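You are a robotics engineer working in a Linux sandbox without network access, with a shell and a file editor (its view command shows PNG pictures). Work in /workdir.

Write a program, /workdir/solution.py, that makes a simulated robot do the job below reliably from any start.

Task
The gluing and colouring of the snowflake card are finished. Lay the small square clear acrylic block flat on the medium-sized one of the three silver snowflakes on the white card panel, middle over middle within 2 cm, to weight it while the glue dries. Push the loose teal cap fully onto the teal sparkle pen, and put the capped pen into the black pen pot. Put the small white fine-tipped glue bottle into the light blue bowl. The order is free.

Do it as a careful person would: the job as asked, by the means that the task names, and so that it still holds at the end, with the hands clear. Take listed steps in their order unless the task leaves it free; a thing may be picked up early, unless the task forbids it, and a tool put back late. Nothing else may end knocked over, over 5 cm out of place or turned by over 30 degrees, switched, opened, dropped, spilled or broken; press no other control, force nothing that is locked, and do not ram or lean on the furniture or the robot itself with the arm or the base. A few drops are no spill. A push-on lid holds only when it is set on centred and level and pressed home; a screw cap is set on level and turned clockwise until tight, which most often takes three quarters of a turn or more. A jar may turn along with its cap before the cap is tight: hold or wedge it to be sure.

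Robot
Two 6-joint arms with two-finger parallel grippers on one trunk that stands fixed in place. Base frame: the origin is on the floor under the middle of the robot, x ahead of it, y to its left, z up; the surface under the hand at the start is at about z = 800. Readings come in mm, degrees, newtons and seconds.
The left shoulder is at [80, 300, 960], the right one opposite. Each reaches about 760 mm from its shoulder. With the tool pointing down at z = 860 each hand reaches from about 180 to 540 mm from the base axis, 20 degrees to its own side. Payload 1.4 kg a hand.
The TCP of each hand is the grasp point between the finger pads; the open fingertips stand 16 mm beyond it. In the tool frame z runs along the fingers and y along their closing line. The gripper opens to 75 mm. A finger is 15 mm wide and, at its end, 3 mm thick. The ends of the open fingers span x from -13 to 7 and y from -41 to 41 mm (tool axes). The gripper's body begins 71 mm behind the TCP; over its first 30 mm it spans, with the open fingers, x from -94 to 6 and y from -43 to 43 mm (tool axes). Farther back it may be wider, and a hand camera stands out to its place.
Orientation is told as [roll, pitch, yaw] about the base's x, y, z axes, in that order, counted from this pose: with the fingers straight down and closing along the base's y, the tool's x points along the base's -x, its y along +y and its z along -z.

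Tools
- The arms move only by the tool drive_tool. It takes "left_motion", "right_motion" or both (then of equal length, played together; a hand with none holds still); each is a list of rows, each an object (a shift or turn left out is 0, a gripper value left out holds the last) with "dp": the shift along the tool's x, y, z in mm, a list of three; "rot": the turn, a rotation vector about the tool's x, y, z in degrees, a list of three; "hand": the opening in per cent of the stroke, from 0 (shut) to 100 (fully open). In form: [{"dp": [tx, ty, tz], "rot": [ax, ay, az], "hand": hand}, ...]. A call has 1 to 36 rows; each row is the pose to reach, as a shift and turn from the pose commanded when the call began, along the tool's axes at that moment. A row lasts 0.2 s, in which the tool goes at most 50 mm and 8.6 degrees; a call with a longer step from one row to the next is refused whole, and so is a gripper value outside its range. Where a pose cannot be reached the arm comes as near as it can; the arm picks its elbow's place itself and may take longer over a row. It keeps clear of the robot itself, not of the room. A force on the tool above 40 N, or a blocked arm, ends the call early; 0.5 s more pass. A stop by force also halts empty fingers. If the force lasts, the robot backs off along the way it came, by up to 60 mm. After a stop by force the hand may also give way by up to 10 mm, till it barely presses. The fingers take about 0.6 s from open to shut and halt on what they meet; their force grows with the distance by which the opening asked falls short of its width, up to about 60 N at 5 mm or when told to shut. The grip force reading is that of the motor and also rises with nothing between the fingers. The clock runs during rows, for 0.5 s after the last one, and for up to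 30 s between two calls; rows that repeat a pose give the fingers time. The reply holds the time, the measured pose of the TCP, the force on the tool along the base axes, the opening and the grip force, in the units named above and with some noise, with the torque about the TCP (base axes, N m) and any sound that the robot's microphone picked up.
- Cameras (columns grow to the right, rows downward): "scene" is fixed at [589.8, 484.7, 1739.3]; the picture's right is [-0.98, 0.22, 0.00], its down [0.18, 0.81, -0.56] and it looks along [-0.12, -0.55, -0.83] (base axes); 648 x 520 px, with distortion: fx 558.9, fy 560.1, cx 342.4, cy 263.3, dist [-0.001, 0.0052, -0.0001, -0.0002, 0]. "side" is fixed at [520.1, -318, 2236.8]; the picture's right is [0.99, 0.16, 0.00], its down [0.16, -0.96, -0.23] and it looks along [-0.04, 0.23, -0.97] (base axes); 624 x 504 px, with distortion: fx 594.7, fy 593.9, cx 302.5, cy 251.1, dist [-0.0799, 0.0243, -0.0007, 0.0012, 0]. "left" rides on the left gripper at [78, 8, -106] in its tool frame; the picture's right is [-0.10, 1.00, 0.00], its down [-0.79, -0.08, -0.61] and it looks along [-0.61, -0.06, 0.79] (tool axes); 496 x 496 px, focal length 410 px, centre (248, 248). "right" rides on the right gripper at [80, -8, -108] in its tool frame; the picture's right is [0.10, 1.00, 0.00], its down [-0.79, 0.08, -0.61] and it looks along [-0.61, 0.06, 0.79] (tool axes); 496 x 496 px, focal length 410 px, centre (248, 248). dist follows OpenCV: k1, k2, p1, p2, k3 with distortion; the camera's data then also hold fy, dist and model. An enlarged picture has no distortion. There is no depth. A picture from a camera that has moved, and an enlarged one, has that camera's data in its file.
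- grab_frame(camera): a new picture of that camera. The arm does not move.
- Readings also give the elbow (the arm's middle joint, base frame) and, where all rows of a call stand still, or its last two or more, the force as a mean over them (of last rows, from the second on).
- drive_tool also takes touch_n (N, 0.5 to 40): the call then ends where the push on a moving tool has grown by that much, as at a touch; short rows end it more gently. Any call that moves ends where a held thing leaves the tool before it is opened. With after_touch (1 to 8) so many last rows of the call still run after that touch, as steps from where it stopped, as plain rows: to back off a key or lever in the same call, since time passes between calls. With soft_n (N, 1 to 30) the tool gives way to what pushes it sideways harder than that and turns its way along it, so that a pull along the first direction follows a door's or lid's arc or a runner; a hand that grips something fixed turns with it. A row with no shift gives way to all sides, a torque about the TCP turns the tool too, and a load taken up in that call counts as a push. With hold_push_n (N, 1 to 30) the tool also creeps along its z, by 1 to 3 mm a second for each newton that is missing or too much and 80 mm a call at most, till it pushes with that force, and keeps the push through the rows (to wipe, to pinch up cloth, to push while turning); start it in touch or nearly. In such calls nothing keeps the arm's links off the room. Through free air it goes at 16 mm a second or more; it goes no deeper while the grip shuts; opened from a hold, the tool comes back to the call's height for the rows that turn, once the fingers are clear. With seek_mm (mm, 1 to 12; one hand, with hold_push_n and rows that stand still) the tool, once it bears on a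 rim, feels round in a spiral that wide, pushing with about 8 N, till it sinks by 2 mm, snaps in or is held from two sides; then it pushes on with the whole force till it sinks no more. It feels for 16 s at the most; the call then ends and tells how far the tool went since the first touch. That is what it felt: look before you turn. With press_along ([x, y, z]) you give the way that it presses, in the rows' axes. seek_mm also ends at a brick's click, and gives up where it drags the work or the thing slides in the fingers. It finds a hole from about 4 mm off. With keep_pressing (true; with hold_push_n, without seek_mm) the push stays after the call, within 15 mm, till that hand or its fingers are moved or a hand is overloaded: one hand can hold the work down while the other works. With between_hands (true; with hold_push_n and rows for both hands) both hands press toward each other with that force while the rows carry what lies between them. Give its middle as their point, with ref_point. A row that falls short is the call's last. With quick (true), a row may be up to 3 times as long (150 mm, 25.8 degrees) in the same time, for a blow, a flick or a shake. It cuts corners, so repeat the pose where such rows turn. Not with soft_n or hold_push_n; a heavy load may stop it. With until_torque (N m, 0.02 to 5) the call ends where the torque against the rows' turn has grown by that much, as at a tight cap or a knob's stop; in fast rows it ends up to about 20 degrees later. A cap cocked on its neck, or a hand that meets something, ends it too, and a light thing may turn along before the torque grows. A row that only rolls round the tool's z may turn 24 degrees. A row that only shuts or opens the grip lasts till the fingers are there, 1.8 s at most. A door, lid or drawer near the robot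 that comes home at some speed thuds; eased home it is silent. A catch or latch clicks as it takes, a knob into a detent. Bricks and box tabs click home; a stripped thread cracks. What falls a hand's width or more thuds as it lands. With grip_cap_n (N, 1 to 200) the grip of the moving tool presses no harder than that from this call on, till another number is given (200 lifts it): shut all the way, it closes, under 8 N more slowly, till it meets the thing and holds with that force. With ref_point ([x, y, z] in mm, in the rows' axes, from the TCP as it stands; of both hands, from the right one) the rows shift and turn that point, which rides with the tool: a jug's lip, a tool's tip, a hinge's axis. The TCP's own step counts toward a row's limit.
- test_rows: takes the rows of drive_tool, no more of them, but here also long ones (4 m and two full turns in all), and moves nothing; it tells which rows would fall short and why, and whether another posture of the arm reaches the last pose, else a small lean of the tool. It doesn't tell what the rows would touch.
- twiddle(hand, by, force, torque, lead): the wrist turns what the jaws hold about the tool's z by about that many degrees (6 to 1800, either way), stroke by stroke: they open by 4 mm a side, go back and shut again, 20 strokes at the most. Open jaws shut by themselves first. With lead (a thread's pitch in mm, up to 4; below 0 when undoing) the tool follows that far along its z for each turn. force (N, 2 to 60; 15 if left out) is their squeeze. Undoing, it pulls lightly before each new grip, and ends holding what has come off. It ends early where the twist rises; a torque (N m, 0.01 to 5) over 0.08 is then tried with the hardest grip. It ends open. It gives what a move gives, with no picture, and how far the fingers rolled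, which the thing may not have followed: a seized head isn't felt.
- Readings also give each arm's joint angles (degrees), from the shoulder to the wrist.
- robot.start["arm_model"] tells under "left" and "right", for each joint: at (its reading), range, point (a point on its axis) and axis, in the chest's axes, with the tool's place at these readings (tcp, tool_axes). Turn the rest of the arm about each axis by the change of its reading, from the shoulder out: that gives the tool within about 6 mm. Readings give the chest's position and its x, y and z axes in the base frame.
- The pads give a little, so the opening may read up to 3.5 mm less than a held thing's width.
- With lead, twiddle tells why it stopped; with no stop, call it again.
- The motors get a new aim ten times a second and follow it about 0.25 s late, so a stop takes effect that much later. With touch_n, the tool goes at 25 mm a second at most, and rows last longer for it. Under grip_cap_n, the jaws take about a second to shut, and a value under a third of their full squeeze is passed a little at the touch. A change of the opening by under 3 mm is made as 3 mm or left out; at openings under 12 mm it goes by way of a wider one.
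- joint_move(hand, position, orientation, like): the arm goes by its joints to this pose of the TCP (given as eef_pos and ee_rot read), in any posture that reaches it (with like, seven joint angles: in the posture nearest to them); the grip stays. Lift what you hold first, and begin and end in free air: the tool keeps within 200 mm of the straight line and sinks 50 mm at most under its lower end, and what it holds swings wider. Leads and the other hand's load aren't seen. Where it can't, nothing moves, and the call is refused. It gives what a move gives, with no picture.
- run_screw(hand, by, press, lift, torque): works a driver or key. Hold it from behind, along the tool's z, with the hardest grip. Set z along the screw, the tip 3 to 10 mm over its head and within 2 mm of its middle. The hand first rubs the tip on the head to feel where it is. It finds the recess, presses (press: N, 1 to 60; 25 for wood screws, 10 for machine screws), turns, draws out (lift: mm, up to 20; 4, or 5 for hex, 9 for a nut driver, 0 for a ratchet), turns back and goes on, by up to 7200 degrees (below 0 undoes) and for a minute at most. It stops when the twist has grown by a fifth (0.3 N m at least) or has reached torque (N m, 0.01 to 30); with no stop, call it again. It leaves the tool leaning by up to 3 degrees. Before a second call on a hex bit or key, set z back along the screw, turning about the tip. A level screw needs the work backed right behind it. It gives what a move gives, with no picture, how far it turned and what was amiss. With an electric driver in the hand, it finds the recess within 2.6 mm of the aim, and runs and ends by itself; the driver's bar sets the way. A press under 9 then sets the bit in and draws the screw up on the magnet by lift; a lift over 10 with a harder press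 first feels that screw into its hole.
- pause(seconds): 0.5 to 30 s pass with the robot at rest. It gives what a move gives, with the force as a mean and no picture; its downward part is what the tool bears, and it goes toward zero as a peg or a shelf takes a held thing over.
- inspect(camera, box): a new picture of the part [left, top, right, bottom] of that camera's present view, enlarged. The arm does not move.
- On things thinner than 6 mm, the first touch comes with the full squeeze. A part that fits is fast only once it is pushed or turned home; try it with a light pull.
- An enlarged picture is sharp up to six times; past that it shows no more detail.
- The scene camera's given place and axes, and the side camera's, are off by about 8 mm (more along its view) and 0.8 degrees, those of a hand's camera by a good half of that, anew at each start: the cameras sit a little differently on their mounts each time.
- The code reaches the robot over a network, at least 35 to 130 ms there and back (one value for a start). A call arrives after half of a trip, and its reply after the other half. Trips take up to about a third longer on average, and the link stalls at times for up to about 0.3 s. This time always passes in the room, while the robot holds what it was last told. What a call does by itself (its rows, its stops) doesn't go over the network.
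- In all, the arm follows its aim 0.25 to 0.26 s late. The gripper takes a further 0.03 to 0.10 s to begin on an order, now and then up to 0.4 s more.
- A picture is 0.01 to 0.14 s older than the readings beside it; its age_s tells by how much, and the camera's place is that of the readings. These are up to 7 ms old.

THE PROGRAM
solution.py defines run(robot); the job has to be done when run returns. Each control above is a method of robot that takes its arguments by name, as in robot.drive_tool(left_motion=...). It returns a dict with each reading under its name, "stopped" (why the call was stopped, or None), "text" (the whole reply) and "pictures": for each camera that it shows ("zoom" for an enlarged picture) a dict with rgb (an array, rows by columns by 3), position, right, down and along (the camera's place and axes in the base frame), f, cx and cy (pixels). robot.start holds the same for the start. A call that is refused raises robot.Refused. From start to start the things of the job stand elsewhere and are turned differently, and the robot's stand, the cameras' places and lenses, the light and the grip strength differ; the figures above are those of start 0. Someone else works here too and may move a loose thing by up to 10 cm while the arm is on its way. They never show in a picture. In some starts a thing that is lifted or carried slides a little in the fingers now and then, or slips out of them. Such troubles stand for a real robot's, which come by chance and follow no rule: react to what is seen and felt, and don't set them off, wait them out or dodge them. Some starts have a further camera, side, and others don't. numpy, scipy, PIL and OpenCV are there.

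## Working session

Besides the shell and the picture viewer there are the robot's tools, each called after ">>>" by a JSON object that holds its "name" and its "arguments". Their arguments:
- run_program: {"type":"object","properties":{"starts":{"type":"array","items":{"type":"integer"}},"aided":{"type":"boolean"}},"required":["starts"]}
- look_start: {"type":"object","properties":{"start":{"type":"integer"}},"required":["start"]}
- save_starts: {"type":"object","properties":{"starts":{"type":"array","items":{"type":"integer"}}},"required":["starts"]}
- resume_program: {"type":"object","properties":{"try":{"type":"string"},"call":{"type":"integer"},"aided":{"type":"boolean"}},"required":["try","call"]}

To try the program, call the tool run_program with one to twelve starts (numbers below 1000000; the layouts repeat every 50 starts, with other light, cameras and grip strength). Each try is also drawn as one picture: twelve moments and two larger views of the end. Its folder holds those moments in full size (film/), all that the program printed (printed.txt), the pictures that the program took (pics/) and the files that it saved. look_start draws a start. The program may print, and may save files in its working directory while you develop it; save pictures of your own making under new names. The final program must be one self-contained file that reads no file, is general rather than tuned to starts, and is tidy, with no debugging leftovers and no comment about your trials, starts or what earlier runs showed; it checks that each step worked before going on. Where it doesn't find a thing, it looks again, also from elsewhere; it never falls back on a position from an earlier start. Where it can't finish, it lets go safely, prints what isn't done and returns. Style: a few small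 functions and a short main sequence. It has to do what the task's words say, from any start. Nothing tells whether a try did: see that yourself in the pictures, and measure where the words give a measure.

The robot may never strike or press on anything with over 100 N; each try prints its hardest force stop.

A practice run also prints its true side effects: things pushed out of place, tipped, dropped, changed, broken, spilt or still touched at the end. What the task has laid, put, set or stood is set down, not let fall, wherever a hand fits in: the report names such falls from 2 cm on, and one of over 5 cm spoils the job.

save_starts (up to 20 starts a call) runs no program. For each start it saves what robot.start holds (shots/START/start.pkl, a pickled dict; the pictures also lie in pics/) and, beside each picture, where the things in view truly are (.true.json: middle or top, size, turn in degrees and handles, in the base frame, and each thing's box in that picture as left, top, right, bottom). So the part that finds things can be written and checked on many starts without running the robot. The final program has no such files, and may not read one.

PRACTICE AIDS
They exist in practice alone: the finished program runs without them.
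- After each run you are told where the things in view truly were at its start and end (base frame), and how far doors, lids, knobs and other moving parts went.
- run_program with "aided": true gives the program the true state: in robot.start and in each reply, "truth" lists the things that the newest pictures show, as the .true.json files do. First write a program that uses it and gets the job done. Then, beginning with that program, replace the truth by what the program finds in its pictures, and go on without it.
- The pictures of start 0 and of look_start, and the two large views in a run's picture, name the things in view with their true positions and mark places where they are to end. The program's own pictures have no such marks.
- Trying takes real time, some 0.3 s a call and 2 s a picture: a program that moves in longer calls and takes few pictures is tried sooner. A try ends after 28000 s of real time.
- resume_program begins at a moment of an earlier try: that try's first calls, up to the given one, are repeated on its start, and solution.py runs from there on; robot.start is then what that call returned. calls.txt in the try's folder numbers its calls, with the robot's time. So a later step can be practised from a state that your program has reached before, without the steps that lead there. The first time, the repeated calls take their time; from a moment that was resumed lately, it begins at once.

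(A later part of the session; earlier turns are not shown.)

```bash
cd /workdir && cat src/25_things.py
```

```text
# ---------------------------------------------------------------- the things and how they look

def ramp(value, low, high):
    return np.clip((value - low) / (high - low), 0, 1)


def vivid(colour):
    return ramp(teal(colour), 0.12, 0.32) * ramp(abs(colour[..., 2] - colour[..., 1] + 0.06), 0.28, 0.14)


def vivid_end(colour):
    """The pen's nib or cap is tested apart from its barrel, which looks the same both ways round."""
    return 0.35 + 0.65 * vivid(colour)


def shade(colour):
    """How much darker than most of its surroundings a colour is."""
    light = colour.mean(axis=2)
    return np.percentile(light, 70) - light


def dull(colour):
    return 1 - vivid(colour)


def black(colour):
    return ramp(shade(colour), 0.15, 0.7) * dull(colour)


def red(colour):
    return ramp(-teal(colour), 0.4, 0.8)


def white(colour):
    neutral = ramp(abs(colour[..., 0] - colour[..., 2] - 0.02), 0.26, 0.1) * ramp(teal(colour), 0.15, 0.05)
    return neutral * ramp(colour.mean(axis=2), -0.9, -0.6)


def pale_blue(colour):
    return ramp(abs(teal(colour) - 0.19), 0.18, 0.06)


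def clear(colour):
    return ramp(teal(colour), 0.2, 0.1) * ramp(colour.mean(axis=2), -1.2, -0.9)


def any_colour(colour):
    return np.ones(colour.shape[:2])


def rod(*rings):
    """Points of a round body along x, from (x, radius) pairs."""
    return np.array([x * X + np.roll(radius * level(a), 1) for x, radius in rings for a in range(0, 360, 15)])


def post(*rings):
    """The same, along z."""
    return np.roll(rod(*rings), -1, axis=1)


def slab(half, *heights):
    return np.array(list(product((-half, half), (-half, half), heights)), float)


@dataclass(eq=False)
class Shape:
    """Convex parts, each with a test of its colour, round an origin so high over the table."""
    name: str
    height: float
    parts: list
    turns: range  # the headings in which it looks different
    enough: float  # the score from which it counts as seen
    squeeze: float = 30  # newtons

    def points(self):
        return np.vstack([points for points, _ in self.parts])

    def width(self):
        return np.ptp(self.points()[:, 1])


PEN_BUTT, PEN_SHOULDER, PEN_TIP, CAP_HALF, PEN_WIDTH = -70.0, 36.5, 70.0, 20.0, 11.0
BARREL = [(rod((PEN_BUTT, 5.3), (-54, 5.5)), black), (rod((-54, 5.5), (20.5, 5.5)), vivid),
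          (rod((20.5, 5.5), (35.5, 5.5)), black)]
NIB = [(rod((35.5, 5.5), (PEN_SHOULDER, 5.5)), vivid), (rod((PEN_SHOULDER, 3.3), (53, 3.1), (PEN_TIP, 0.2)), vivid_end)]
SLEEVE = rod((-CAP_HALF, 4.5), (1.5 - CAP_HALF, 5.3), (CAP_HALF, 5.3))  # its mouth is toward +x
PEN = Shape("pen", 5.5, BARREL + NIB, range(0, 360, 5), 0.3)
PEN_POINT = Shape("pen", 5.5, [(rod((-5, 5.5), (20.5, 5.5)), vivid), BARREL[2], *NIB], PEN.turns, 0.15)
CAPPED_PEN = Shape("pen", 5.5, BARREL + [((PEN_SHOULDER + CAP_HALF) * X - SLEEVE, vivid_end)], range(0, 360, 5), 0.3)
CAP = Shape("cap", 5.3, [(SLEEVE, vivid), (rod((CAP_HALF, 3.7)), any_colour)], range(0, 360, 12), 0.3, 35)
MOUTH = Shape("cap", 5.3, [(rod((CAP_HALF - 0.1, 5.3)), vivid), CAP.parts[1]], range(1), 0.2)
STANDING_CAP = Shape("cap", CAP_HALF, [(SLEEVE @ turn(Y * 90).T, vivid)], range(1), 0.3, 35)
BOTTLE = Shape("glue bottle", 12, [(rod((-27, 12), (20, 12), (27, 7)), white), (rod((27, 9), (41, 9)), white),
                                   (rod((41, 3.5), (60, 0.8)), any_colour)], range(0, 360, 10), 0.2, 12)
ON_EDGE = slab(23.6, -5, 5) @ turn(Y * 90)
BLOCK = Shape("block", 5, [(slab(23.6, -5, 5), clear), (slab(23.6, 5), clear)], range(0, 90, 6), 0.2)
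STANDING_BLOCK = Shape("block", 23.6, [(ON_EDGE, clear), (ON_EDGE[ON_EDGE[:, 2] > 0], clear)], range(0, 180, 6), 0.2)
BOWL = Shape("bowl", 41, [(post((-41, 24), (-30, 39), (-16, 49), (0, 53)), any_colour),
                          (post((0, 53)), pale_blue)], range(1), 0.2)
POT = Shape("pen pot", 98, [(post((-98, 40), (0, 40)), black), (post((-98, 40), (-93, 40)), black),
                            (post((0, 40)), any_colour)], range(1), 0.1)
MARKER = Shape("marker", 138, [(post((-6, 9), (0, 9)), red), (post((0, 9)), red)], range(1), 0.1)
POSTURES = {CAP.name: (STANDING_CAP, CAP), BLOCK.name: (BLOCK, STANDING_BLOCK)}


@dataclass(eq=False)
class Sighting:
    shape: Shape
    pose: tuple
    score: float = 0.0

    def posts(self):
        """Upright cylinders (x, y, radius, top) that cover it."""
        if self.shape is POT:
            return np.array([[*self.pose[0][:2], 48, TABLE + 178]])
        points = self.shape.points()
        radius, top = points[:, 1].max(), self.pose[0][2] + points[:, 2].max()
        if self.shape is BLOCK:
            middles, radius = slab(16, 0) * [1, 1, 0], 10
            middles = np.vstack([middles, middles * X, middles * Y])
        else:
            middles = np.linspace(points[:, 0].min() + radius, points[:, 0].max() - radius, 12)[:, None] * X
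        return np.array([[x, y, radius, top] for x, y, _ in placed(self.pose, middles)])


def edge_field(image):
    """Each pixel's edge direction, as the cosine and sine of twice its angle, faded where it is weak."""
    dx, dy = (ndimage.gaussian_filter(image, (1.1, 1.1, 0), order=order) for order in ((0, 1, 0), (1, 0, 0)))
    field = np.dstack([(dx * dx - dy * dy).sum(axis=2), (2 * dx * dy).sum(axis=2)])
    return field / ((dx * dx + dy * dy).sum(axis=2, keepdims=True) + 0.035**2)


def silhouettes(shape, pose, eye, plane):
    """The parts' outlines, as cast from the eye on the plane through the pose, the farthest first."""
    outlines = []
    for points, test in shape.parts:
        rays = placed(pose, points) - eye
        cast = eye + rays * ((pose[0] - eye) @ plane[2] / (rays @ plane[2]))[:, None] - pose[0]
        outlines.append((np.linalg.norm(rays.mean(axis=0)), cast @ plane[:2].T, test))
    return [outline[1:] for outline in sorted(outlines, key=lambda outline: -outline[0])]


def drawn(outlines, reach, step):
    """A picture of the outlines with one channel for each."""
    labels = np.zeros(2 * (2 * reach[::-1] + 1), np.uint8)
    for label, (points, _) in enumerate(outlines, 1):
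        corners = np.rint(16 * (2 * (points / step + reach) + 0.5)).astype(np.int32)
        cv2.fillConvexPoly(labels, cv2.convexHull(corners), label, shift=4)
    return np.dstack([cv2.resize(np.float32(labels == label), None, fx=0.5, fy=0.5, interpolation=cv2.INTER_AREA)
                      for label in range(1, len(outlines) + 1)])


def match(view, shape, guess, half, step, turns, normal=Z, count=1):
    """The best fits of a shape's edges and colours, shifted from the guess within a plane and turned in it."""
    across = unit(np.cross(normal, guess[1][:, 0]))
    plane = np.array([np.cross(across, normal), across, normal])
    options = [turn(normal * angle) @ guess[1] for angle in turns]
    outlines = [silhouettes(shape, (guess[0], axes), view.pose[0], plane) for axes in options]
    reach = np.max([abs(points).max(axis=0) for parts in outlines for points, _ in parts], axis=0)
    reach = (np.minimum(reach, 400) / step).astype(int) + 5
    places = patch(guess[0], half, step, *plane[:2])
    colour, seen = view.sample(patch(guess[0], (reach + np.array(places.shape[1::-1]) // 2) * step, step, *plane[:2]))
    edges = edge_field(colour) * seen[..., None]
    likeness = {test: np.float32(np.where(seen, test(colour), 0.9)) for _, test in shape.parts}
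    scores, drawn_edges = [], []
    for parts in outlines:
        drawing = drawn(parts, reach, step)
        lines = edge_field(0.3 * drawing)
        score = cv2.matchTemplate(edges, lines / np.linalg.norm(lines, axis=2).sum(), cv2.TM_CCORR)
        for test, image in likeness.items():
            area = drawing[..., [test is own for _, own in parts]].sum(axis=2)
            if area.sum() > 1:
                score *= cv2.matchTemplate(image, area / area.sum(), cv2.TM_CCORR)
        scores.append(score)
        drawn_edges.append(lines)
    best, which, found = np.max(scores, axis=0), np.argmax(scores, axis=0), []
    for _ in range(count):
        at = peak(best)
        whole = evenness(edges[at[0]:, at[1]:], drawn_edges[which[at]])
        found.append(Sighting(shape, (places[at], options[which[at]]), best[at] * whole))
        best[np.linalg.norm(places - places[at], axis=2) < 30] = 0
    return found


def evenness(edges, lines):
    """Near 1 if all four quarters of the drawn lines are seen alike, near 0 if one is missing."""
    weight = np.linalg.norm(lines, axis=2)
    agreement = (edges[:len(lines), :lines.shape[1]] * lines).sum(axis=2)
    (row, column), (rows, columns) = ndimage.center_of_mass(weight), np.indices(weight.shape)
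    quarter = (2 * (rows > row) + (columns > column)).ravel()
    shares = np.bincount(quarter, agreement.ravel()) / (np.bincount(quarter, weight.ravel()) + 1e-3)
    return np.sqrt(np.clip(shares.min() / max(shares.mean(), 1e-3), 0.05, 1))


def on_table(shape, point, heading=0.0):
    return at_height(point, TABLE + shape.height), turn(Z * heading)


def refine(view, sighting):
    turns = np.arange(-7, 8) if len(sighting.shape.turns) > 1 else [0]
    closer = match(view, sighting.shape, sighting.pose, 14, 1.0, turns)[0]
    final = match(view, closer.shape, closer.pose, 3, 0.5, np.multiply(turns, 0.25))[0]
    return Sighting(closer.shape, final.pose, closer.score)


def triangulate(views, shape, pose):
    """The pose of a pen or cap in the air, fitted in turn to the views that show it well, and their scores."""
    in_the_air = {black: dull, vivid_end: vivid}
    shape = replace(shape, parts=[(points, in_the_air.get(test, test)) for points, test in shape.parts])
    turns = np.arange(-4, 5) if len(shape.turns) > 1 else np.zeros(1)
    for half, step, angle in ((14, 0.7, 2.5), (7, 0.45, 1.0), (7, 0.35, 0.3)):
        scores = []
        for view in views:
            found = match(view, shape, pose, half, step, angle * turns, unit(view.pose[0] - pose[0]))[0]
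            pose = found.pose if found.score > 0.22 else pose
            scores.append(found.score)
    return pose, scores
```

```bash
cd /workdir && cat src/70_pen.py
```

```text
# ---------------------------------------------------------------- the pen and its cap

def pen_hold(along, angle):
    """The pen's pose in a hand that grips it at this point of its length, turned by this angle between the pads."""
    axes = turn(Y * angle)
    return PADS - along * axes[:, 0], axes


BY_BUTT, BY_CAP = pen_hold(-32, -82), pen_hold(66, 119)
ACROSS_FINGERS = {"left": pen_hold(20, 180), "right": pen_hold(-20, 0)}
CAP_ON_PEN = (PEN_SHOULDER + CAP_HALF) * X, turn(Y * 180)
NIB_LENGTH = PEN_TIP - PEN_SHOULDER
PEN_GAPE, RUN_UP = 36, 68


def backed(pose, away):
    return nudge(pose, np.r_[away, 0, 0, 0])


def hold_options(arm, held, pen, away):
    """The hand's poses, rolled round the pen, that hold it at this pose and can go back by away."""
    for roll in range(0, 360, 15):
        pose = compose(nudge(pen, np.r_[0, 0, 0, X * roll]), inverse(held))
        q, room = solve_joints(arm.side, pose)
        if room > 8 and solve_joints(arm.side, backed(pose, away))[1] > 8:
            across = unit(np.cross(pen[1][:, 0], compose(pose, arm.mount)[0] - pen[0]))
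            strain = max(abs(q[4] - 90) - (60 if arm.name == "left" else 35), 0)
            yield min(room, 20) / 2 - strain / 3 + 2 * np.cross(across, pen[1][:, 0])[2], pose, across


def meeting(bench, holds, aways, openings):
    """Poses in which both hands have the pen, each by its hold, and their cameras see it from two sides."""
    posts, pairs = bench.posts(), []
    for x, y, z, heading in product((0, 40), (-80, -40, 0, 40), (980, 1030, 1080), (50, 60, 70, 85)):
        pen = np.array([max(bench.mat[0] - 312, 400) + x, y, z]), turn(Z * heading)
        options = [list(hold_options(arm, held, pen, away)) for arm, held, away in zip(bench.arms, holds, aways)]
        pairs += [(a[0] + b[0] - 20 * (a[2] @ b[2]) ** 2 - z / 50, a[1], b[1]) for a, b in product(*options)]
    for _, *poses in sorted(pairs, key=lambda pair: -pair[0]):
        hands = [placed(pose, hand_points(opening)) for pose, opening in zip(poses, openings)]
        stops = [(arm, backed(pose, away * t)) for arm, pose, away in zip(bench.arms, poses, aways) for t in (0, 1)]
        free = (arm.clearance(pose, posts) > 25 and arm.room(pose) > 6 for arm, pose in stops)
        if cdist(*hands).min() > 12 and all(free):
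            return poses
    raise Trouble("the hands find no room to meet")


def pick_up_pen(bench):
    ways = [*product([0], range(70, 111, 10), (10, 25)), *product([180], (42, 50, 60, 70, 80, 90), (-20, -30))]
    grasps = [Grasp(bench.left, heading, pitch, along, -abs(pitch - 80) / 5) for heading, pitch, along in ways]
    pick_up(bench, bench.find(bench.pen), grasps)


def check_swing(arm, views, shape):
    """If all the views show the thing swung round between the pads, note that hold and have the step begin anew."""
    swings = [(PADS - turn(Y * angle) @ PADS, turn(Y * angle)) for angle in (-30, -20, -10, 10, 20, 30)]
    fits = [triangulate(views, shape, compose(compose(arm.pose(), swing), arm.held.pose)) for swing in swings]
    pose, scores = max(fits, key=lambda fit: min(fit[1]))
    if min(scores) > 0.22:
        arm.held.pose = compose(inverse(arm.pose()), pose)
        raise Trouble(f"the {shape.name} has swung round in the {arm.name} hand")


def see_hold(arm, views, shape):
    """Correct how a hand holds the pen or its cap from views of it."""
    pose, scores = triangulate(views, shape, arm.holding())
    if max(scores) < 0.22:
        check_swing(arm, views, shape)
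    held = compose(inverse(arm.pose()), pose)
    if max(scores) < 0.1 or np.linalg.norm(placed(inverse(held), PADS)[1:]) > 15:
        raise Trouble(f"the {shape.name} is not seen in the {arm.name} hand")
    arm.held.pose = held


def pass_pen(bench, giver, hold):
    """The other hand takes the pen, by this hold. The right hand is always the one nearer to the butt."""
    taker, order = giver.partner, slice(None, None, giver.side)
    poses = meeting(bench, (giver.held.pose, hold)[order], (-60 * Z, -80 * Z)[order], (PEN_WIDTH, PEN_GAPE)[order])
    giving, taking = poses[order]
    giver.travel(giving, bench.posts())
    taker.grip(PEN_GAPE)
    taker.travel(backed(taking, -80 * Z), bench.posts())
    see_hold(giver, (look(giver), look(taker)), giver.held.shape)
    taking = in_line(compose(taking, hold), giver.holding(), hold)
    taker.slide(taking, (0.4, 0.8, 1), speed=50)
    taker.settle(taking)
    take_hold(taker, Sighting(giver.held.shape, giver.holding()), 200 if hold is BY_BUTT else CAP.squeeze)
    let_go(giver, -60 * giving[1][:, 2], extra=25)
    bench.park()


def in_line(present, wanted, held):
    """The hand's pose that takes a round thing, so held, from its present pose onto the wanted one's axis."""
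    return compose((wanted[0], turn_onto(present[1][:, 0], wanted[1][:, 0]) @ present[1]), inverse(held))


def pick_up_cap(bench):
    """A standing cap has its mouth down. Of a lying one, the hand's camera sees the nearer end."""
    left, cap = bench.left, bench.find(CAP)
    if cap.shape is STANDING_CAP:
        ways = product(range(-90, 91, 10), (50, 56, 61, 70))
        pick_up(bench, cap, [Grasp(left, heading, pitch, 0, -abs(pitch - 61) / 2, 24) for heading, pitch in ways])
        left.held = Sighting(CAP, nudge(left.held.pose, np.r_[0, 0, 0, Y * 90]))
    else:
        ways = product((0, 180), (80, 85, 90))
        pick_up(bench, cap, [Grasp(left, heading, pitch, 0, -pitch / 5) for heading, pitch in ways])
        holds = left.held.pose, nudge(left.held.pose, np.r_[0, 0, 0, Y * 180])
        far, near = sorted(holds, key=lambda held: held[1][0, 0])
        score, = triangulate([look(left)], MOUTH, compose(left.pose(), near))[1]
        left.held.pose = near if score > MOUTH.enough else far


def cap_offset(bench):
    """The way from the cap's seat on the pen to its mouth."""
    return placed(bench.left.holding(), CAP_HALF * X) - placed(bench.right.holding(), PEN_SHOULDER * X)


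def see_pen_and_cap(bench):
    """A cap that lies across the fingers shows little but its mouth, and that only until the nib is there."""
    left, right = bench.arms
    views = look(right), look(left)
    if abs(left.held.pose[1][2, 0]) > 0.5:
        see_hold(left, views, CAP)
    elif np.linalg.norm(cap_offset(bench)) > NIB_LENGTH + 6:
        see_hold(left, views, MOUTH)
    see_hold(right, views, PEN_POINT)


def face_pen_and_cap(bench):
    left, right = bench.arms
    holds = compose(left.held.pose, inverse(CAP_ON_PEN)), right.held.pose
    aways = 10 * holds[0][1][:, 0], -RUN_UP * holds[1][1][:, 0]
    poses = meeting(bench, holds, aways, (PEN_WIDTH, PEN_WIDTH))
    left.travel(poses[0], bench.posts())
    right.travel(backed(poses[1], aways[1]), bench.posts())


def thread_pen_into_cap(bench):
    """Steer the nib into the cap by eye. The hand keeps creeping on, as its joints lag anew at each reversal."""
    left, right = bench.arms
    for _ in range(70):
        if np.linalg.norm(cap_offset(bench)) < NIB_LENGTH + 20:
            see_pen_and_cap(bench)
        offset, axis = cap_offset(bench), right.holding()[1][:, 0]
        gap = offset @ axis
        aside = offset - gap * axis
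        miss = np.linalg.norm(aside)
        if gap < NIB_LENGTH + 3 and miss > (3.2 if gap > NIB_LENGTH - 4 else 7):
            right.shift((gap - RUN_UP) * axis)
            seat = compose(left.holding(), inverse(CAP_ON_PEN))
            right.step(in_line(right.holding(), backed(seat, -RUN_UP * X), right.held.pose))
        elif gap < 4:
            return
        else:
            right.shift(0.7 * aside + min(gap - 1, np.interp(miss, (1.5, 4), (4.5, 2))) * axis)
    raise Trouble("the nib does not go into the cap")


def press_together(bench, forces):
    """Aim each joint past its place by just what it yields, so that the hands push without shifting."""
    axis, motions = bench.right.holding()[1][:, 0], {}
    for arm in bench.arms:
        q = solve_joints(arm.side, arm.read_pose())[0]
        give = yielding(arm.side, arm.read_pose(), -arm.side * axis)
        aims = [forward(arm.side, q + give * force) for force in forces]
        motions[arm.name + "_motion"] = [as_row(difference(aims[0], aim)) for aim in aims[1:]]
    bench.left.readings.update(bench.left.robot.drive_tool(**motions))
    return "snap" in bench.left.readings["text"]


def push_cap_home(bench):
    """Press harder and harder until the cap is heard to snap on, then ease off."""
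    for force in range(5, 36, 5):
        snapped = press_together(bench, np.linspace(force - 5, force, 4))
        if snapped or bench.left.readings["stopped"]:
            break
    press_together(bench, np.linspace(force, 0, 10))
    if not snapped:
        raise Trouble("the cap does not snap on")


def hangs_from_fingers(arm):
    return bool(arm.held) and arm.held.shape is CAPPED_PEN and arm.held.pose[1][:, 0] @ BY_CAP[1][:, 0] > 0.93


def cap_pen(bench):
    """Cap the pen between the hands. The left hand keeps it if its hold suits the pot, else the right."""
    left, right = bench.arms
    face_pen_and_cap(bench)
    axis = right.holding()[1][:, 0]
    try:
        thread_pen_into_cap(bench)
        push_cap_home(bench)
    except Trouble:
        right.shift(-RUN_UP * axis)
        raise
    with suppress(Trouble):
        see_pen_and_cap(bench)
    bench.pen = right.held.shape = CAPPED_PEN
    left.held = Sighting(CAPPED_PEN, compose(inverse(left.pose()), right.holding()))
    done = right if hangs_from_fingers(left) else left
    let_go(done, -70 * done.pose()[1][:, 2], extra=25)
    done.park(bench.posts())


def way_into_pot(arm, floor, free, heading):
    """Poses that lower the pen, each leaning it back only as far as the arm's reach needs, and what the way costs."""
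    hinge, way, cost = level(bearing(floor - [60, 300 * arm.side, 0]) - 90), [], 0
    for height in np.linspace(200, 8, 13):
        butt = floor + height * Z + np.interp(height, (30, 130), (4, 9)) * free
        for lean in range(0, 31, 2):
            axes = turn(hinge * lean) @ turn(Z * heading) @ turn(Y * -90)
            pose = arm.carrying((butt - PEN_BUTT * axes[:, 0], axes))
            if arm.room(pose) > 6:
                break
        else:
            return np.inf, None
        way.append(pose)
        cost += lean / 8
    return cost + 12 * abs(pose[1][:, 1] @ free) + abs(solve_joints(arm.side, pose)[0][4] - 90) / 6, way


def teal_over(pot, camera):
    """The area of teal that a camera sees over the pot's rim."""
    view = look(camera, placed(pot.pose, post((-20, 70), (70, 70))))
    middle = pot.pose[0] + 25 * Z
    return vivid(view.sample(patch(middle, 55, 1.0, view.pose[1][:, 0], view.pose[1][:, 1]))[0]).sum()


def pen_is_in_pot(bench):
    if bench.bare_pot is None or holder(bench, CAPPED_PEN):
        return False
    pot = bench.find(POT)
    return any(teal_over(pot, camera) > bare + 60 for camera, bare in zip(bench.cameras, bench.bare_pot))


def see_hanging_pen(bench):
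    """Correct how the left hand holds the capped pen, from its own view and that of a camera in the room."""
    left = bench.left
    for camera in bench.cameras:
        views = look(left), look(camera, placed(left.holding(), CAPPED_PEN.points() * [1.2, 4, 4]))
        pose, scores = triangulate(views, CAPPED_PEN, left.holding())
        if scores[-1] > 0.2:
            left.held.pose = compose(inverse(left.pose()), pose)
            return


def put_pen_in_pot(bench):
    """Lower the pen butt first into the free middle of the pot, past the thick marker that stands near it."""
    left, pot = bench.left, bench.find(POT)
    floor = at_height(pot.pose[0], MAT)
    view = look(bench.cameras[0], placed(pot.pose, post((-20, 50), (60, 50))))
    marker = match(view, MARKER, on_table(MARKER, floor), 22, 1.0, [0])[0]
    free = level(bearing(floor - marker.pose[0])) * (marker.score > MARKER.enough)
    heading = min(range(0, 360, 10), key=lambda heading: way_into_pot(left, floor, free, heading)[0])
    way = way_into_pot(left, floor, free, heading)[1]
    if not way:
        raise Trouble("the pen pot is out of reach")
    bare = [teal_over(pot, camera) for camera in bench.cameras]
    left.travel(way[0], bench.posts())
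    bench.bare_pot = bare
    see_hanging_pen(bench)
    bench.check_in_place(pot)
    way, passed = way_into_pot(left, floor, free, heading)[1] or way, []
    try:
        for pose in way:
            passed.append(pose)
            left.step(pose, speed=40)
        bench.check_in_place(pot)
    except Trouble:
        for pose in passed[::-1]:
            left.step(pose)
        raise
    let_go(left, 70 * Z, extra=6)
    if not pen_is_in_pot(bench):
        raise Trouble("the pen is not seen in the pot")


def cap_and_pot_pen(bench):
    left, right = bench.arms
    if pen_is_in_pot(bench):
        return
    if not hangs_from_fingers(left) and not right.held:
        if not holder(bench, bench.pen):
            empty_hands(bench)
            pick_up_pen(bench)
        pass_pen(bench, left, BY_BUTT)
    if bench.pen is PEN:
        if not left.held:
            pick_up_cap(bench)
        cap_pen(bench)
    if right.held:
        pass_pen(bench, right, BY_CAP)
    put_pen_in_pot(bench)
```

```bash
cd /workdir && cat src/00_head.py src/10_geometry.py src/20_pictures.py
```

```text
"""Weight the snowflake with the block, cap the teal pen and pot it, put the glue in the bowl.

Lengths are in mm and angles in degrees, in the base frame. A pose is (position, tool axes).
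"""
from contextlib import suppress
from dataclasses import dataclass, replace
from functools import lru_cache
from itertools import islice, product

import cv2
import numpy as np
from scipy import ndimage, signal
from scipy.optimize import least_squares
from scipy.spatial.distance import cdist
from scipy.spatial.transform import Rotation

X, Y, Z = np.eye(3)
TABLE, MAT, CARD = 800.0, 803.0, 804.0
GRID_PITCH = 25.4
MAT_MIDDLE, MAT_HALF = np.array([47.0, -14.0, 0.0]), np.array([159.0, 216.0])  # from the snowflake


class Trouble(Exception):
    """A step did not work out."""


# ---------------------------------------------------------------- geometry

SIDES = {"left": 1, "right": -1}
TOOL_DOWN = np.diag([-1.0, 1.0, -1.0])
LINKS = np.array([264.0, 252.24, 74.0])
FOREARM_BEND = 13.76
WRIST_TO_TCP = np.array([44.0, 0.0, 166.3])
JOINT_MIN = np.array([-148, -88, 2, -88, 2, -118])
JOINT_MAX = np.array([173, 118, 175, 88, 178, 118])
JOINT_STIFFNESS = np.array([80, 80, 80, 10, 10, 10])  # N m per radian


def unit(v):
    return v / np.linalg.norm(v)


def turn(vector):
    return cv2.Rodrigues(np.radians(vector, dtype=float))[0]


def turn_vector(matrix):
    return Rotation.from_matrix(matrix).as_rotvec(degrees=True)


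def level(heading):
    return np.array([np.cos(np.radians(heading)), np.sin(np.radians(heading)), 0.0])


def bearing(v):
    return np.degrees(np.arctan2(v[1], v[0]))


def attitude(heading, pitch, roll=0.0):
    """Tool axes with the fingers pointing along heading, pitch degrees below level."""
    return turn(Z * heading) @ turn(Y * (pitch - 90)) @ turn(Z * roll) @ TOOL_DOWN


def compose(a, b):
    return a[0] + a[1] @ b[0], a[1] @ b[1]


def inverse(pose):
    return -pose[1].T @ pose[0], pose[1].T


def nudge(pose, step):
    """The pose after a shift and turn (six numbers) along its own axes."""
    return compose(pose, (step[:3], turn(step[3:])))


def difference(a, b):
    """The step that nudges pose a onto pose b."""
    shift, axes = compose(inverse(a), b)
    return np.r_[shift, turn_vector(axes)]


def shifted(pose, shift):
    return pose[0] + shift, pose[1]


def placed(pose, points):
    return points @ pose[1].T + pose[0]


def turn_onto(a, b):
    """The shortest turn that takes direction a to direction b."""
    return Rotation.align_vectors([b], [a])[0].as_matrix()


def link_angles(q):
    return np.radians([q[1], q[1] + q[2] - FOREARM_BEND, q[1] + q[2] + q[3]])


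def arm_points(side, q):
    """Elbow, wrist pitch joint and wrist yaw joint."""
    angles = link_angles(q)
    out, up = 20 + np.cumsum(LINKS * np.sin(angles)), np.cumsum(LINKS * np.cos(angles))
    return [60, 300 * side, 960] + np.outer(out, level(-side * q[0])) + np.outer(up, Z)


def forward(side, q):
    wrist = turn(Y * (q[1] + q[2] + q[3] - 180)) @ turn(X * side * (q[4] - 90)) @ turn(Z * side * q[5])
    axes = turn(Z * -side * q[0]) @ wrist @ TOOL_DOWN
    return arm_points(side, q)[2] + axes @ WRIST_TO_TCP, axes


def solve_joints(side, pose):
    """Joint angles for a pose, and the room (mm or degrees) left to the nearest limit."""
    wrist = pose[0] - pose[1] @ WRIST_TO_TCP - [60, 300 * side, 960]
    swing = bearing(wrist)
    local = turn(Z * -swing) @ pose[1] @ TOOL_DOWN
    pitch, yaw, roll = bearing(local[::-2, 2]), -np.degrees(np.arcsin(local[1, 2])), bearing(local[1, 1::-1])
    out = np.hypot(*wrist[:2]) - 20 + LINKS[2] * np.sin(np.radians(pitch))
    up = wrist[2] + LINKS[2] * np.cos(np.radians(pitch))
    a, b, span = LINKS[0], LINKS[1], np.hypot(out, up)
    bend = np.arccos(np.clip((span**2 - a**2 - b**2) / (2 * a * b), -1, 1))
    shoulder = np.degrees(np.arctan2(out, up) - np.arctan2(b * np.sin(bend), a + b * np.cos(bend)))
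    elbow = np.degrees(bend) + FOREARM_BEND
    q = np.array([-side * swing, shoulder, elbow, pitch + 180 - shoulder - elbow,
                  90 + side * yaw, side * roll])
    return q, min(a + b - span, *(q - JOINT_MIN), *(JOINT_MAX - q))


def yielding(side, pose, force):
    """How far, in degrees, each soft joint gives under a force at the TCP."""
    q = solve_joints(side, pose)[0]
    levers = np.array([forward(side, q + step)[0] - forward(side, q - step)[0] for step in 0.5 * np.eye(6)])
    return np.degrees(np.degrees(levers) / 1000 @ force / JOINT_STIFFNESS)


# ---------------------------------------------------------------- pictures

def camera_pose(picture):
    axes = np.array([picture["right"], picture["down"], picture["along"]], float)
    return np.array(picture["position"], float), Rotation.from_matrix(axes.T).as_matrix()


@dataclass
class View:
    """A picture with its camera's corrected pose and its colour for the grey of the mat."""
    picture: dict
    pose: tuple
    grey: np.ndarray

    def nudged(self, step):
        return View(self.picture, nudge(self.pose, step), self.grey)

    def project(self, points):
        local = (points - self.pose[0]) @ self.pose[1]
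        depth = np.maximum(local[..., 2], 1.0)
        x, y, p = local[..., 0] / depth, local[..., 1] / depth, self.picture
        k1, k2, p1, p2, k3 = p.get("dist", np.zeros(5))
        r2 = x * x + y * y
        gain = 1 + r2 * (k1 + r2 * (k2 + r2 * k3))
        u = x * gain + 2 * p1 * x * y + p2 * (r2 + 2 * x * x)
        v = y * gain + 2 * p2 * x * y + p1 * (r2 + 2 * y * y)
        return np.stack([p["cx"] + p["f"] * u, p["cy"] + p.get("fy", p["f"]) * v], axis=-1)

    def sample(self, points):
        """Log colours, relative to the mat, at a grid of points, and which of them are in view."""
        rgb = self.picture["rgb"]
        pixels = (self.project(points) - 0.5).astype(np.float32)
        seen = ((pixels > 0) & (pixels < np.array(rgb.shape[1::-1]) - 1)).all(axis=-1)
        colour = cv2.remap(np.ascontiguousarray(rgb), pixels[..., 0], pixels[..., 1],
                           cv2.INTER_LINEAR, borderMode=cv2.BORDER_REPLICATE)
        return np.log((colour + 8.0) / (self.grey + 8.0)).astype(np.float32), seen


@dataclass
class Change(View):
    """A view that leaves out whatever an earlier one from the same place shows alike."""
    earlier: View

    def sample(self, points):
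        colour, seen = super().sample(points)
        change = ndimage.gaussian_filter(abs(colour - self.earlier.sample(points)[0]).mean(axis=2), 1.5)
        return colour, seen & ndimage.binary_dilation(change > 0.05, iterations=2)


def patch(middle, half, step, along=X, across=Y):
    """A grid of points in a plane: columns run along the first direction, rows along the second."""
    u, v = (np.arange(-round(h / step), round(h / step) + 1) * step for h in np.broadcast_to(half, 2))
    return middle + u[None, :, None] * along + v[:, None, None] * across


def at_height(point, z):
    return np.array([point[0], point[1], z], float)


def teal(colour):
    return colour[..., 1] - colour[..., 0]


def peak(score):
    return np.unravel_index(np.argmax(score), score.shape)


def averaged(image, kernel):
    return signal.fftconvolve(image, kernel / abs(kernel).sum(), "same")


def find_flake(view, near, half):
    """The medium silver snowflake: untinted spokes all round, out to 25 mm, then bare card."""
    points = patch(at_height(near, CARD), half, 1.0)
    colour, seen = view.sample(points)
    light = np.clip(160 + 50 * colour.mean(axis=2), 0, 255)
    ink = np.clip((light - cv2.medianBlur(light.astype(np.uint8), 41)) / 50, -0.2, 0.2) * seen
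    y, x = np.mgrid[-31:32, -31:32]
    radius = np.hypot(x, y)
    disc, ring = (radius > 9) & (radius < 25), (radius > 27) & (radius < 31)
    star = disc * np.exp(12j * np.arctan2(y, x))
    spokes = np.maximum(abs(averaged(ink, star)), abs(averaged(abs(ink), star)))
    inside, beyond = averaged(abs(ink), disc) + 0.01, averaged(abs(ink), ring)
    tint = averaged(teal(colour), disc) - averaged(teal(colour), ring)
    score = spokes / np.sqrt(inside) * np.clip(1.3 - beyond / inside, 0, 1) * np.clip(1.5 - 30 * tint, 0, 1)
    return points[peak(score)], score.max()


def grid_crossings(view, near):
    """Where the heavy lines of the mat's inch grid seem to cross."""
    points = patch(at_height(near, MAT), 200, 0.5)
    colour, seen = view.sample(points)
    light = colour.mean(axis=2)
    ridges = [ndimage.gaussian_filter(light, sigma, order=order)
              for sigma, order in (((2.0, 9), (2, 0)), ((9, 2.0), (0, 2)))]
    score = np.minimum(*ridges) * ndimage.minimum_filter(seen, 25)
    return points[(score == ndimage.maximum_filter(score, 61)) & (score > 0.001)]


def fit_lattice(points):
    """The mapping from the points to grid cells that most of them agree with, and those points."""
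    best = None, np.zeros(len(points), bool)
    seeds = points[np.argsort(np.linalg.norm(points - np.median(points, axis=0), axis=1))[:20]]
    for seed, pitch in product(seeds, GRID_PITCH * np.array([0.8, 0.9, 1, 1.12, 1.25, 1.4])):
        mapping = np.vstack([np.c_[np.eye(2), -seed] / pitch, Z])
        for reach, slack in ((1.8, 0.2), (2.8, 0.15), (4, 0.1), (6, 0.08), (16, 0.06), (16, 0.04)):
            cells = cv2.perspectiveTransform(points[None], mapping)[0]
            good = (abs(cells - cells.round()).max(axis=1) < slack) & (np.linalg.norm(cells, axis=1) < reach)
            if good.sum() < 6 or min(np.ptp(cells[good].round(), axis=0)) < 1:
                break
            if reach < 4:
                known = np.c_[points[good], np.ones(good.sum())]
                mapping[:2] = np.linalg.lstsq(known, cells[good].round(), rcond=None)[0].T
            else:
                mapping = cv2.findHomography(points[good], cells[good].round())[0]
            if mapping is None:
                break
        else:
            best = max(best, (mapping, good), key=lambda fit: fit[1].sum())
    return best


def pose_over_mat(view, near):
    """The camera's pose in the axes of the mat's grid, counted from the snowflake, or None."""
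    crossings = grid_crossings(view, near)
    mapping, good = fit_lattice(crossings[:, :2]) if len(crossings) else (None, [])
    if sum(good) < 20:
        return None
    cells = cv2.perspectiveTransform(np.vstack([near, crossings[good]])[None, :, :2], mapping)[0]
    marks = at_height(near, MAT) + np.c_[(cells[1:].round() - cells[0]) * GRID_PITCH, np.zeros(sum(good))]
    pixels = view.project(crossings[good])
    fit = least_squares(lambda step: (view.nudged(step).project(marks) - pixels).ravel(),
                        np.zeros(6), loss="soft_l1", f_scale=0.5)
    flake, score = find_flake(view.nudged(fit.x), near, 110)
    return shifted(nudge(view.pose, fit.x), -flake) if score > 0.06 else None


def mat_colour(view, flake):
    colour, seen = view.sample(patch(at_height(flake, MAT), 90, 3.0))
    return np.exp(np.median(colour[seen], axis=0)) * (view.grey + 8) - 8


def fingertip_pixels(pictures):
    """The tips of the open fingers, which alone stay dark in all of a hand camera's pictures."""
    light = np.max([p["rgb"] for p in pictures], axis=(0, 3)).astype(np.float32)
    tips = []
    for left in (90, 290):
        window = cv2.GaussianBlur(light, (0, 0), 0.8)[160:320, left:left + 120]
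        limit = (np.percentile(window[-30:], 15) + np.median(window[:25])) / 2
        labels = ndimage.label(window < limit)[0]
        rows, columns = np.nonzero(labels == np.argmax(np.bincount(labels[-1])[1:]) + 1)
        tips.append([left + columns[rows <= rows.min() + 3].mean() + 0.5, 160 + rows.min()])
    return np.array(tips)
```

```bash
cd /workdir && cat src/30_arm.py src/40_calib.py
```

```text
# ---------------------------------------------------------------- the arms

FULL_OPENING = 75.0
FINGERTIPS = np.array([[6.0, -39.0, 16.0], [6.0, 39.0, 16.0]])
PADS = np.array([-3.0, 0.0, 10.0])  # where the fingers pinch a thin thing
TRUNK = np.array([[0, y, 135, 905] for y in range(-400, 401, 50)], float)
TABLE_TOP = np.array([[500, 0, 2000, TABLE + 5]])
EMPTY_WAITS = [(290, 340, 1090, 0)]  # x, y, z and heading of the left hand
LOADED_WAITS = [(440, 220, 1130, 0), (430, 40, 1100, -35), (440, 480, 1130, 25)]


@lru_cache
def hand_points(opening):
    """Points all over the hand and its camera, in tool axes."""
    points = []
    for z in range(16, -57, -12):
        for x in np.linspace(7, max(-94, -5 - 1.05 * (16 - z) - 1.3 * max(0, -27 - z)), 8):
            points += [(x, s * (opening / 2 + t), z) for s in (-1, 1) for t in (0, 3 + 0.3 * (16 - z))]
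    points += product(np.linspace(-94, 6, 8), np.linspace(-45, 45, 7), (-71, -86, -101))
    points += [(-44, 0, z) + 33 * level(a) for z in range(-120, -201, -20) for a in range(0, 360, 30)]
    points += [(x, y, -120) for x in range(-10, 80, 10) for y in (-10, 10)]
    points += [(89 + x, y, z - 120) for x, z in ((17, 2), (-17, -2), (2, -17), (-2, 17)) for y in (-22, 0, 22)]
    return np.array(points, float)


def gap_to(balls, posts):
    """The least gap between balls (x, y, z, radius) and upright cylinders (x, y, radius, top)."""
    beside = cdist(balls[:, :2], posts[:, :2]) - posts[:, 2]
    return (np.maximum(beside, balls[:, 2:3] - posts[:, 3]) - balls[:, 3:]).min()


def gap_between(balls, others):
    return (cdist(balls[:, :3], others[:, :3]) - balls[:, 3:] - others[:, 3]).min()


def as_row(step):
    return {"dp": list(step[:3]), "rot": list(step[3:])}


def eased(count):
    t = np.arange(1, count + 1) / count
    return t * t * (3 - 2 * t)


class Arm:
    """One arm, worked in true poses: its readings are corrected by what calibration found."""

    def __init__(self, robot, name, readings):
        self.robot, self.name, self.side, self.readings = robot, name, SIDES[name], readings
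        self.mount = compose(inverse(self.read_pose()), camera_pose(robot.start["pictures"][name]))
        self.home = self.read_pose()
        self.errors = np.zeros(24)  # joint offsets, sag, the offsets of tool and camera, and a shift
        self.grey = np.full(3, 170.0)
        self.held = None  # what it holds, with its pose in tool axes
        self.as_gripped = None  # its camera's view of that before the lift
        self.partner = None

    def read_pose(self):
        axes = Rotation.from_euler("xyz", self.readings[self.name + "_ee_rot"], degrees=True).as_matrix()
        return np.array(self.readings[self.name + "_eef_pos"], float), axes @ TOOL_DOWN

    def to_true(self, read):
        """Each joint is off by its own offset, by sag, and by its share, to first order, of a fixed shift."""
        q, behind, ahead = (solve_joints(self.side, shifted(read, t * self.errors[21:]))[0] for t in (0, -0.01, 0.01))
        levers = np.array([[1, 0.6, 0.25], [0, 1, 0.4], [0, 0, 1]]) @ np.sin(link_angles(q))
        bend = np.sin(np.radians(min(q[2] - FOREARM_BEND, 90))) ** 2
        share = 50 * (ahead - behind) * bend / (bend + 0.009)
        bent = q + self.errors[:6] + np.r_[0, self.errors[6:9] * levers, 0, 0] + share
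        tool = compose(read, compose(inverse(forward(self.side, q)), forward(self.side, bent)))
        return nudge(tool, self.errors[9:15])

    def aim(self, true):
        """The pose that is read at a true one, and the room to the arm's limits, less if it is not quite met."""
        q, room = solve_joints(self.side, true)
        read, tries = shifted(forward(self.side, q - self.errors[:6]), -self.errors[21:]), []
        while len(tries) < 7 and (len(tries) < 2 or tries[-1][0] > 0.1):
            rest = compose(inverse(self.to_true(read)), true)
            tries.append((np.linalg.norm(rest[0]), compose(read, rest)))
            read = tries[-1][1]
        miss, read = min(tries, key=lambda attempt: attempt[0])
        return read, min(room, solve_joints(self.side, read)[1] - 5 * miss)

    def to_read(self, true):
        return self.aim(true)[0]

    def pose(self):
        return self.to_true(self.read_pose())

    def opening(self):
        return self.readings[self.name + "_grip_width"]

    def room(self, pose):
        return self.aim(pose)[1]

    def corrected(self, picture):
        tool = self.to_true(compose(camera_pose(picture), inverse(self.mount)))
        return compose(tool, nudge(self.mount, self.errors[15:21]))

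    def holding(self):
        """The pose of what it holds."""
        return compose(self.pose(), self.held.pose)

    def carrying(self, pose):
        """The hand's pose that puts what it holds at this pose."""
        return compose(pose, inverse(self.held.pose))

    def check_hold(self):
        if self.held and self.opening() < self.held.shape.width() - 5:
            name, self.held = self.held.shape.name, None
            raise Trouble(f"the {self.name} hand has lost the {name}")

    def balls(self, pose, opening=None):
        """Balls that cover the forearm, the hand and what it holds."""
        points = hand_points(round(self.opening() if opening is None else opening))
        if self.held:
            body = self.held.shape.points()
            spine = np.linspace(body.min(axis=0) * X, body.max(axis=0) * X, 12)
            points = np.vstack([points, placed(self.held.pose, np.vstack([body[::3], spine]))])
        elbow, wrist, joint = arm_points(self.side, solve_joints(self.side, pose)[0])
        outward = np.cross(joint - wrist, np.cross(Z, joint - [60, 300 * self.side, 0]))
        links = np.vstack([np.linspace(elbow, wrist, 8), joint, joint - 65 * unit(outward)])
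        return np.vstack([np.c_[placed(pose, points), np.zeros(len(points))], np.c_[links, np.full(len(links), 42)]])

    def clearance(self, pose, posts, opening=None):
        return gap_to(self.balls(pose, opening), np.vstack([TRUNK, posts]))

    def drive(self, steps, **options):
        """Run rows, given as steps from the present aim. A stop of the call is Trouble."""
        self.call([as_row(step) for step in steps], **options)
        if self.readings["stopped"]:
            raise Trouble(f"{self.name} hand: {self.readings['stopped']}")
        self.check_hold()

    def call(self, rows, **options):
        self.readings.update(self.robot.drive_tool(**{self.name + "_motion": rows}, **options))

    def grip(self, opening, force=200):
        self.call([{"hand": min(100.0, 100 * opening / FULL_OPENING)}], grip_cap_n=force)

    def step(self, goal, speed=60):
        """One straight move from where the hand is read to be, which also takes out its lag."""
        step = difference(self.read_pose(), self.to_read(goal))
        rows = max(np.linalg.norm(step[:3]) / (0.2 * speed), np.linalg.norm(step[3:]) / 4)
        self.drive([step * t for t in eased(min(int(rows) + 1, 36))])

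    def shift(self, vector, speed=25):
        """Move the aim without turning it, which leaves the wrist's friction undisturbed."""
        rows = int(np.linalg.norm(vector) / (0.2 * speed)) + 2
        self.drive([np.r_[vector @ self.pose()[1] * t, 0, 0, 0] for t in eased(rows)])

    def settle(self, goal, within=1.2, tries=5):
        for _ in range(tries):
            miss = difference(self.pose(), goal)
            if np.linalg.norm(miss[:3]) < within and np.linalg.norm(miss[3:]) < 0.5 * within:
                break
            self.step(goal)

    def slide(self, goal, stops=(0.3, 0.7, 1.0), speed=60):
        """Go along a straight line, coming back onto it at each stop."""
        start = self.pose()
        for t in stops:
            self.step(nudge(start, difference(start, goal) * t), speed)

    def joint_path(self, poses):
        joints = [solve_joints(self.side, self.to_read(pose))[0] for pose in poses]
        return np.vstack([np.linspace(a, b, int(abs(b - a).max() / 2.5) + 2) for a, b in zip(joints, joints[1:])])

    def route(self, goal, posts):
        """A joint path to the goal that keeps off the posts, the table and the other arm, rising only as needed."""
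        if self.room(goal) < 0:
            raise Trouble(f"the {self.name} hand does not reach so far")
        start, routes = self.pose(), []
        other = self.partner.balls(self.partner.pose())
        groups = [TRUNK, TABLE_TOP, *posts[:, None]]

        def gaps(pose):
            balls = self.balls(pose)
            return np.array([gap_between(balls, other), *(gap_to(balls, group) for group in groups)])

        wanted = np.minimum(25, np.minimum(gaps(start), gaps(goal)) - 3)
        for first, last in sorted(product((0, 50, 110, 180, 260), repeat=2), key=sum):
            path = self.joint_path([start, self.raised(start, first), self.raised(goal, last), goal])
            least = np.min([gaps(self.to_true(forward(self.side, q))) for q in path], axis=0)
            if (least >= wanted).all():
                return path
            routes.append((least[least < wanted].min(), path))
        gap, path = max(routes, key=lambda route: route[0])
        if gap < 5:
            raise Trouble(f"the {self.name} hand finds no free way")
        return path

    def raised(self, pose, height):
        """The pose so much higher, its fingers swung forward as far as the arm needs for that."""
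        hinge = level(bearing(pose[0] - [60, 300 * self.side, 0]) - 90)
        options = [(pose[0] + Z * height, turn(hinge * swing) @ pose[1]) for swing in range(0, 50, 10)]
        return next((option for option in options if height and self.room(option) > 3), pose)

    def travel(self, goal, posts):
        """Follow a free route, slowly where the arm is stretched, and let the hand come to rest."""
        path = self.route(goal, posts)
        poses = [forward(self.side, q) for q in path]
        legs = np.array([difference(a, b) for a, b in zip(poses, poses[1:])])
        stretch = 1 / np.sin(np.radians(np.clip(path[:, 2] - FOREARM_BEND, 18, 90)))
        spans = (np.linalg.norm(legs[:, :3], axis=1) / 30, np.linalg.norm(legs[:, 3:], axis=1) / 5,
                 15 * abs(np.diff(stretch)))
        clock = np.cumsum(np.r_[0, np.max(spans, axis=0) + 1e-3])
        places = np.interp(eased(int(clock[-1]) + 2) * clock[-1], clock, np.arange(len(clock)))
        rows = [nudge(poses[int(t)], legs[min(int(t), len(legs) - 1)] * (t % 1)) for t in places] + 6 * poses[-1:]
        base = self.read_pose()
        for first in range(0, len(rows), 36):
            self.drive([difference(base, row) for row in rows[first:first + 36]])
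            base = rows[first:first + 36][-1]
        self.settle(goal, within=4, tries=2)

    def park(self, posts, *sights):
        """Wait out of the way and clear of these lines of sight; with a load, well over the table."""
        options = [(np.array([x, y * self.side, z]), attitude(heading * self.side, 48))
                   for x, y, z, heading in (LOADED_WAITS if self.held else EMPTY_WAITS)]
        avoided = np.vstack([self.partner.balls(self.partner.pose()), *sights])
        pose = max(options, key=lambda pose: min(gap_between(self.balls(pose), avoided), 20))
        if np.linalg.norm(self.pose()[0] - pose[0]) > 15:
            self.travel(pose, posts)

    def view(self, picture):
        return View(picture, self.corrected(picture), self.grey)


class FixedCamera:
    """A camera in the room, with the correction to its given pose."""

    def __init__(self, robot, name):
        self.robot, self.name = robot, name
        self.error, self.grey = np.zeros(6), np.full(3, 170.0)

    def view(self, picture):
        return View(picture, nudge(camera_pose(picture), self.error), self.grey)

    def sight(self, thing):
        """Balls that fill its line of sight to a thing."""
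        eye = self.robot.start["pictures"][self.name]["position"]
        return np.linspace([*thing.pose[0], thing.shape.width() / 2 + 20], [*eye, 0], 60)


def look(camera, points=None):
    """A new view from an arm's or a fixed camera, enlarged to show the points if any are given."""
    robot, name = camera.robot, camera.name
    if points is None:
        return camera.view(robot.grab_frame(camera=name)["pictures"][name])
    whole = camera.view(robot.start["pictures"][name])
    if isinstance(camera, Arm):
        whole.pose = compose(camera.pose(), nudge(camera.mount, camera.errors[15:21]))
    size = np.array(whole.picture["rgb"].shape[1::-1])
    pixels = whole.project(np.reshape(points, (-1, 3))).clip(0, size)
    half = size * np.clip((np.ptp(pixels, axis=0) / size).max(), 1 / 6, 1) / 2
    middle = np.clip((pixels.min(axis=0) + pixels.max(axis=0)) / 2, half, size - half)
    box = [int(round(v)) for v in (*(middle - half), *(middle + half))]
    return camera.view(robot.inspect(camera=name, box=box)["pictures"]["zoom"])


# ---------------------------------------------------------------- calibration

ERROR_SPREAD = np.r_[0.3, 0.4, 0.5, 4, 3, 4, [0.3] * 3, [1.2] * 3, 0.3, 0.3, 0.8, 4, 4, 7, [0.3] * 3, [30] * 3]
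VIEW_SPREAD = np.r_[np.full(3, 1.0), np.full(3, 0.15)]


def viewpoints(arm, target, posts):
    """Free poses, each as unlike the earlier ones as can be, whose camera looks down on the target."""
    ahead, options = bearing(target - [60, 300 * arm.side, 0]), []
    for swing, pitch, roll, aside, distance in product(range(-60, 61, 20), (45, 55, 65, 75, 85), range(-90, 91, 30),
                                                       (-0.3, 0, 0.3), (220, 280, 340, 400)):
        axes = attitude(ahead + swing, pitch, roll)
        sight = axes @ arm.mount[1] @ unit(np.array([aside, -0.36, 1]))
        pose = target - distance * sight - axes @ arm.mount[0], axes
        if sight[2] < -0.45 and pose[0][2] > TABLE + 85:
            q, room = solve_joints(arm.side, pose)
            if room > 6:
                options.append((pose, q))
    joints = np.array([q for _, q in options]) * [2, 1, 1, 1, 1.5, 0.7]
    novelty = 1000 - np.linalg.norm(joints - joints.mean(axis=0), axis=1)
    while novelty.max() > 0:
        best = np.argmax(novelty)
        if arm.clearance(options[best][0], posts) > 40:
            yield options[best][0]
            novelty = np.minimum(novelty, np.linalg.norm(joints - joints[best], axis=1))
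        novelty[best] = 0


def survey_mat(arm, flake, posts):
    """Pictures of the mat from varied postures, each with the camera's pose over the mat."""
    pictures, sightings = [], []
    for pose in islice(viewpoints(arm, flake, posts), 14):
        arm.travel(pose, posts)
        view = look(arm)
        pictures.append(view.picture)
        over_mat = pose_over_mat(view, flake)
        if over_mat is not None:
            sightings.append((view.picture, over_mat))
            arm.grey = mat_colour(view, flake)
        if len(sightings) == 6:
            break
    arm.park(posts)
    if len(sightings) < 3:
        raise Trouble(f"the {arm.name} camera does not make out the mat")
    return sightings, fingertip_pixels(pictures)


def calibrate(arms, surveys, flake):
    """Fit each arm's errors so that its camera poses agree with the mat. Gives the mat's pose."""

    def misfit(x):
        mat, parts = (at_height(x, CARD), turn(Z * x[2])), [x[2:3] / 1.0]
        for arm, (sightings, tips), errors in zip(arms, surveys, x[3:].reshape(len(arms), -1)):
            arm.errors = errors
            own_view = View(sightings[0][0], nudge(arm.mount, errors[15:21]), arm.grey)
            parts += [errors / ERROR_SPREAD, (arm.to_true(arm.home)[0] - arm.home[0]) / 2]
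            parts += [(own_view.project(FINGERTIPS) - tips).ravel()]
            parts += [difference(arm.corrected(picture), compose(mat, over_mat)) / VIEW_SPREAD
                      for picture, over_mat in sightings]
        return np.concatenate(parts)

    x = least_squares(misfit, np.r_[flake[:2], np.zeros(1 + len(arms) * len(ERROR_SPREAD))]).x
    x = least_squares(misfit, x, loss="soft_l1", f_scale=2).x
    misfit(x)
    return at_height(x, CARD), turn(Z * x[2])


def calibrate_fixed(camera, mat):
    view = look(camera, patch(mat[0], 200, 200))
    over_mat = pose_over_mat(view, mat[0])
    if over_mat is not None:
        camera.error = difference(camera_pose(view.picture), compose(mat, over_mat))
    camera.grey = mat_colour(view, mat[0])
```

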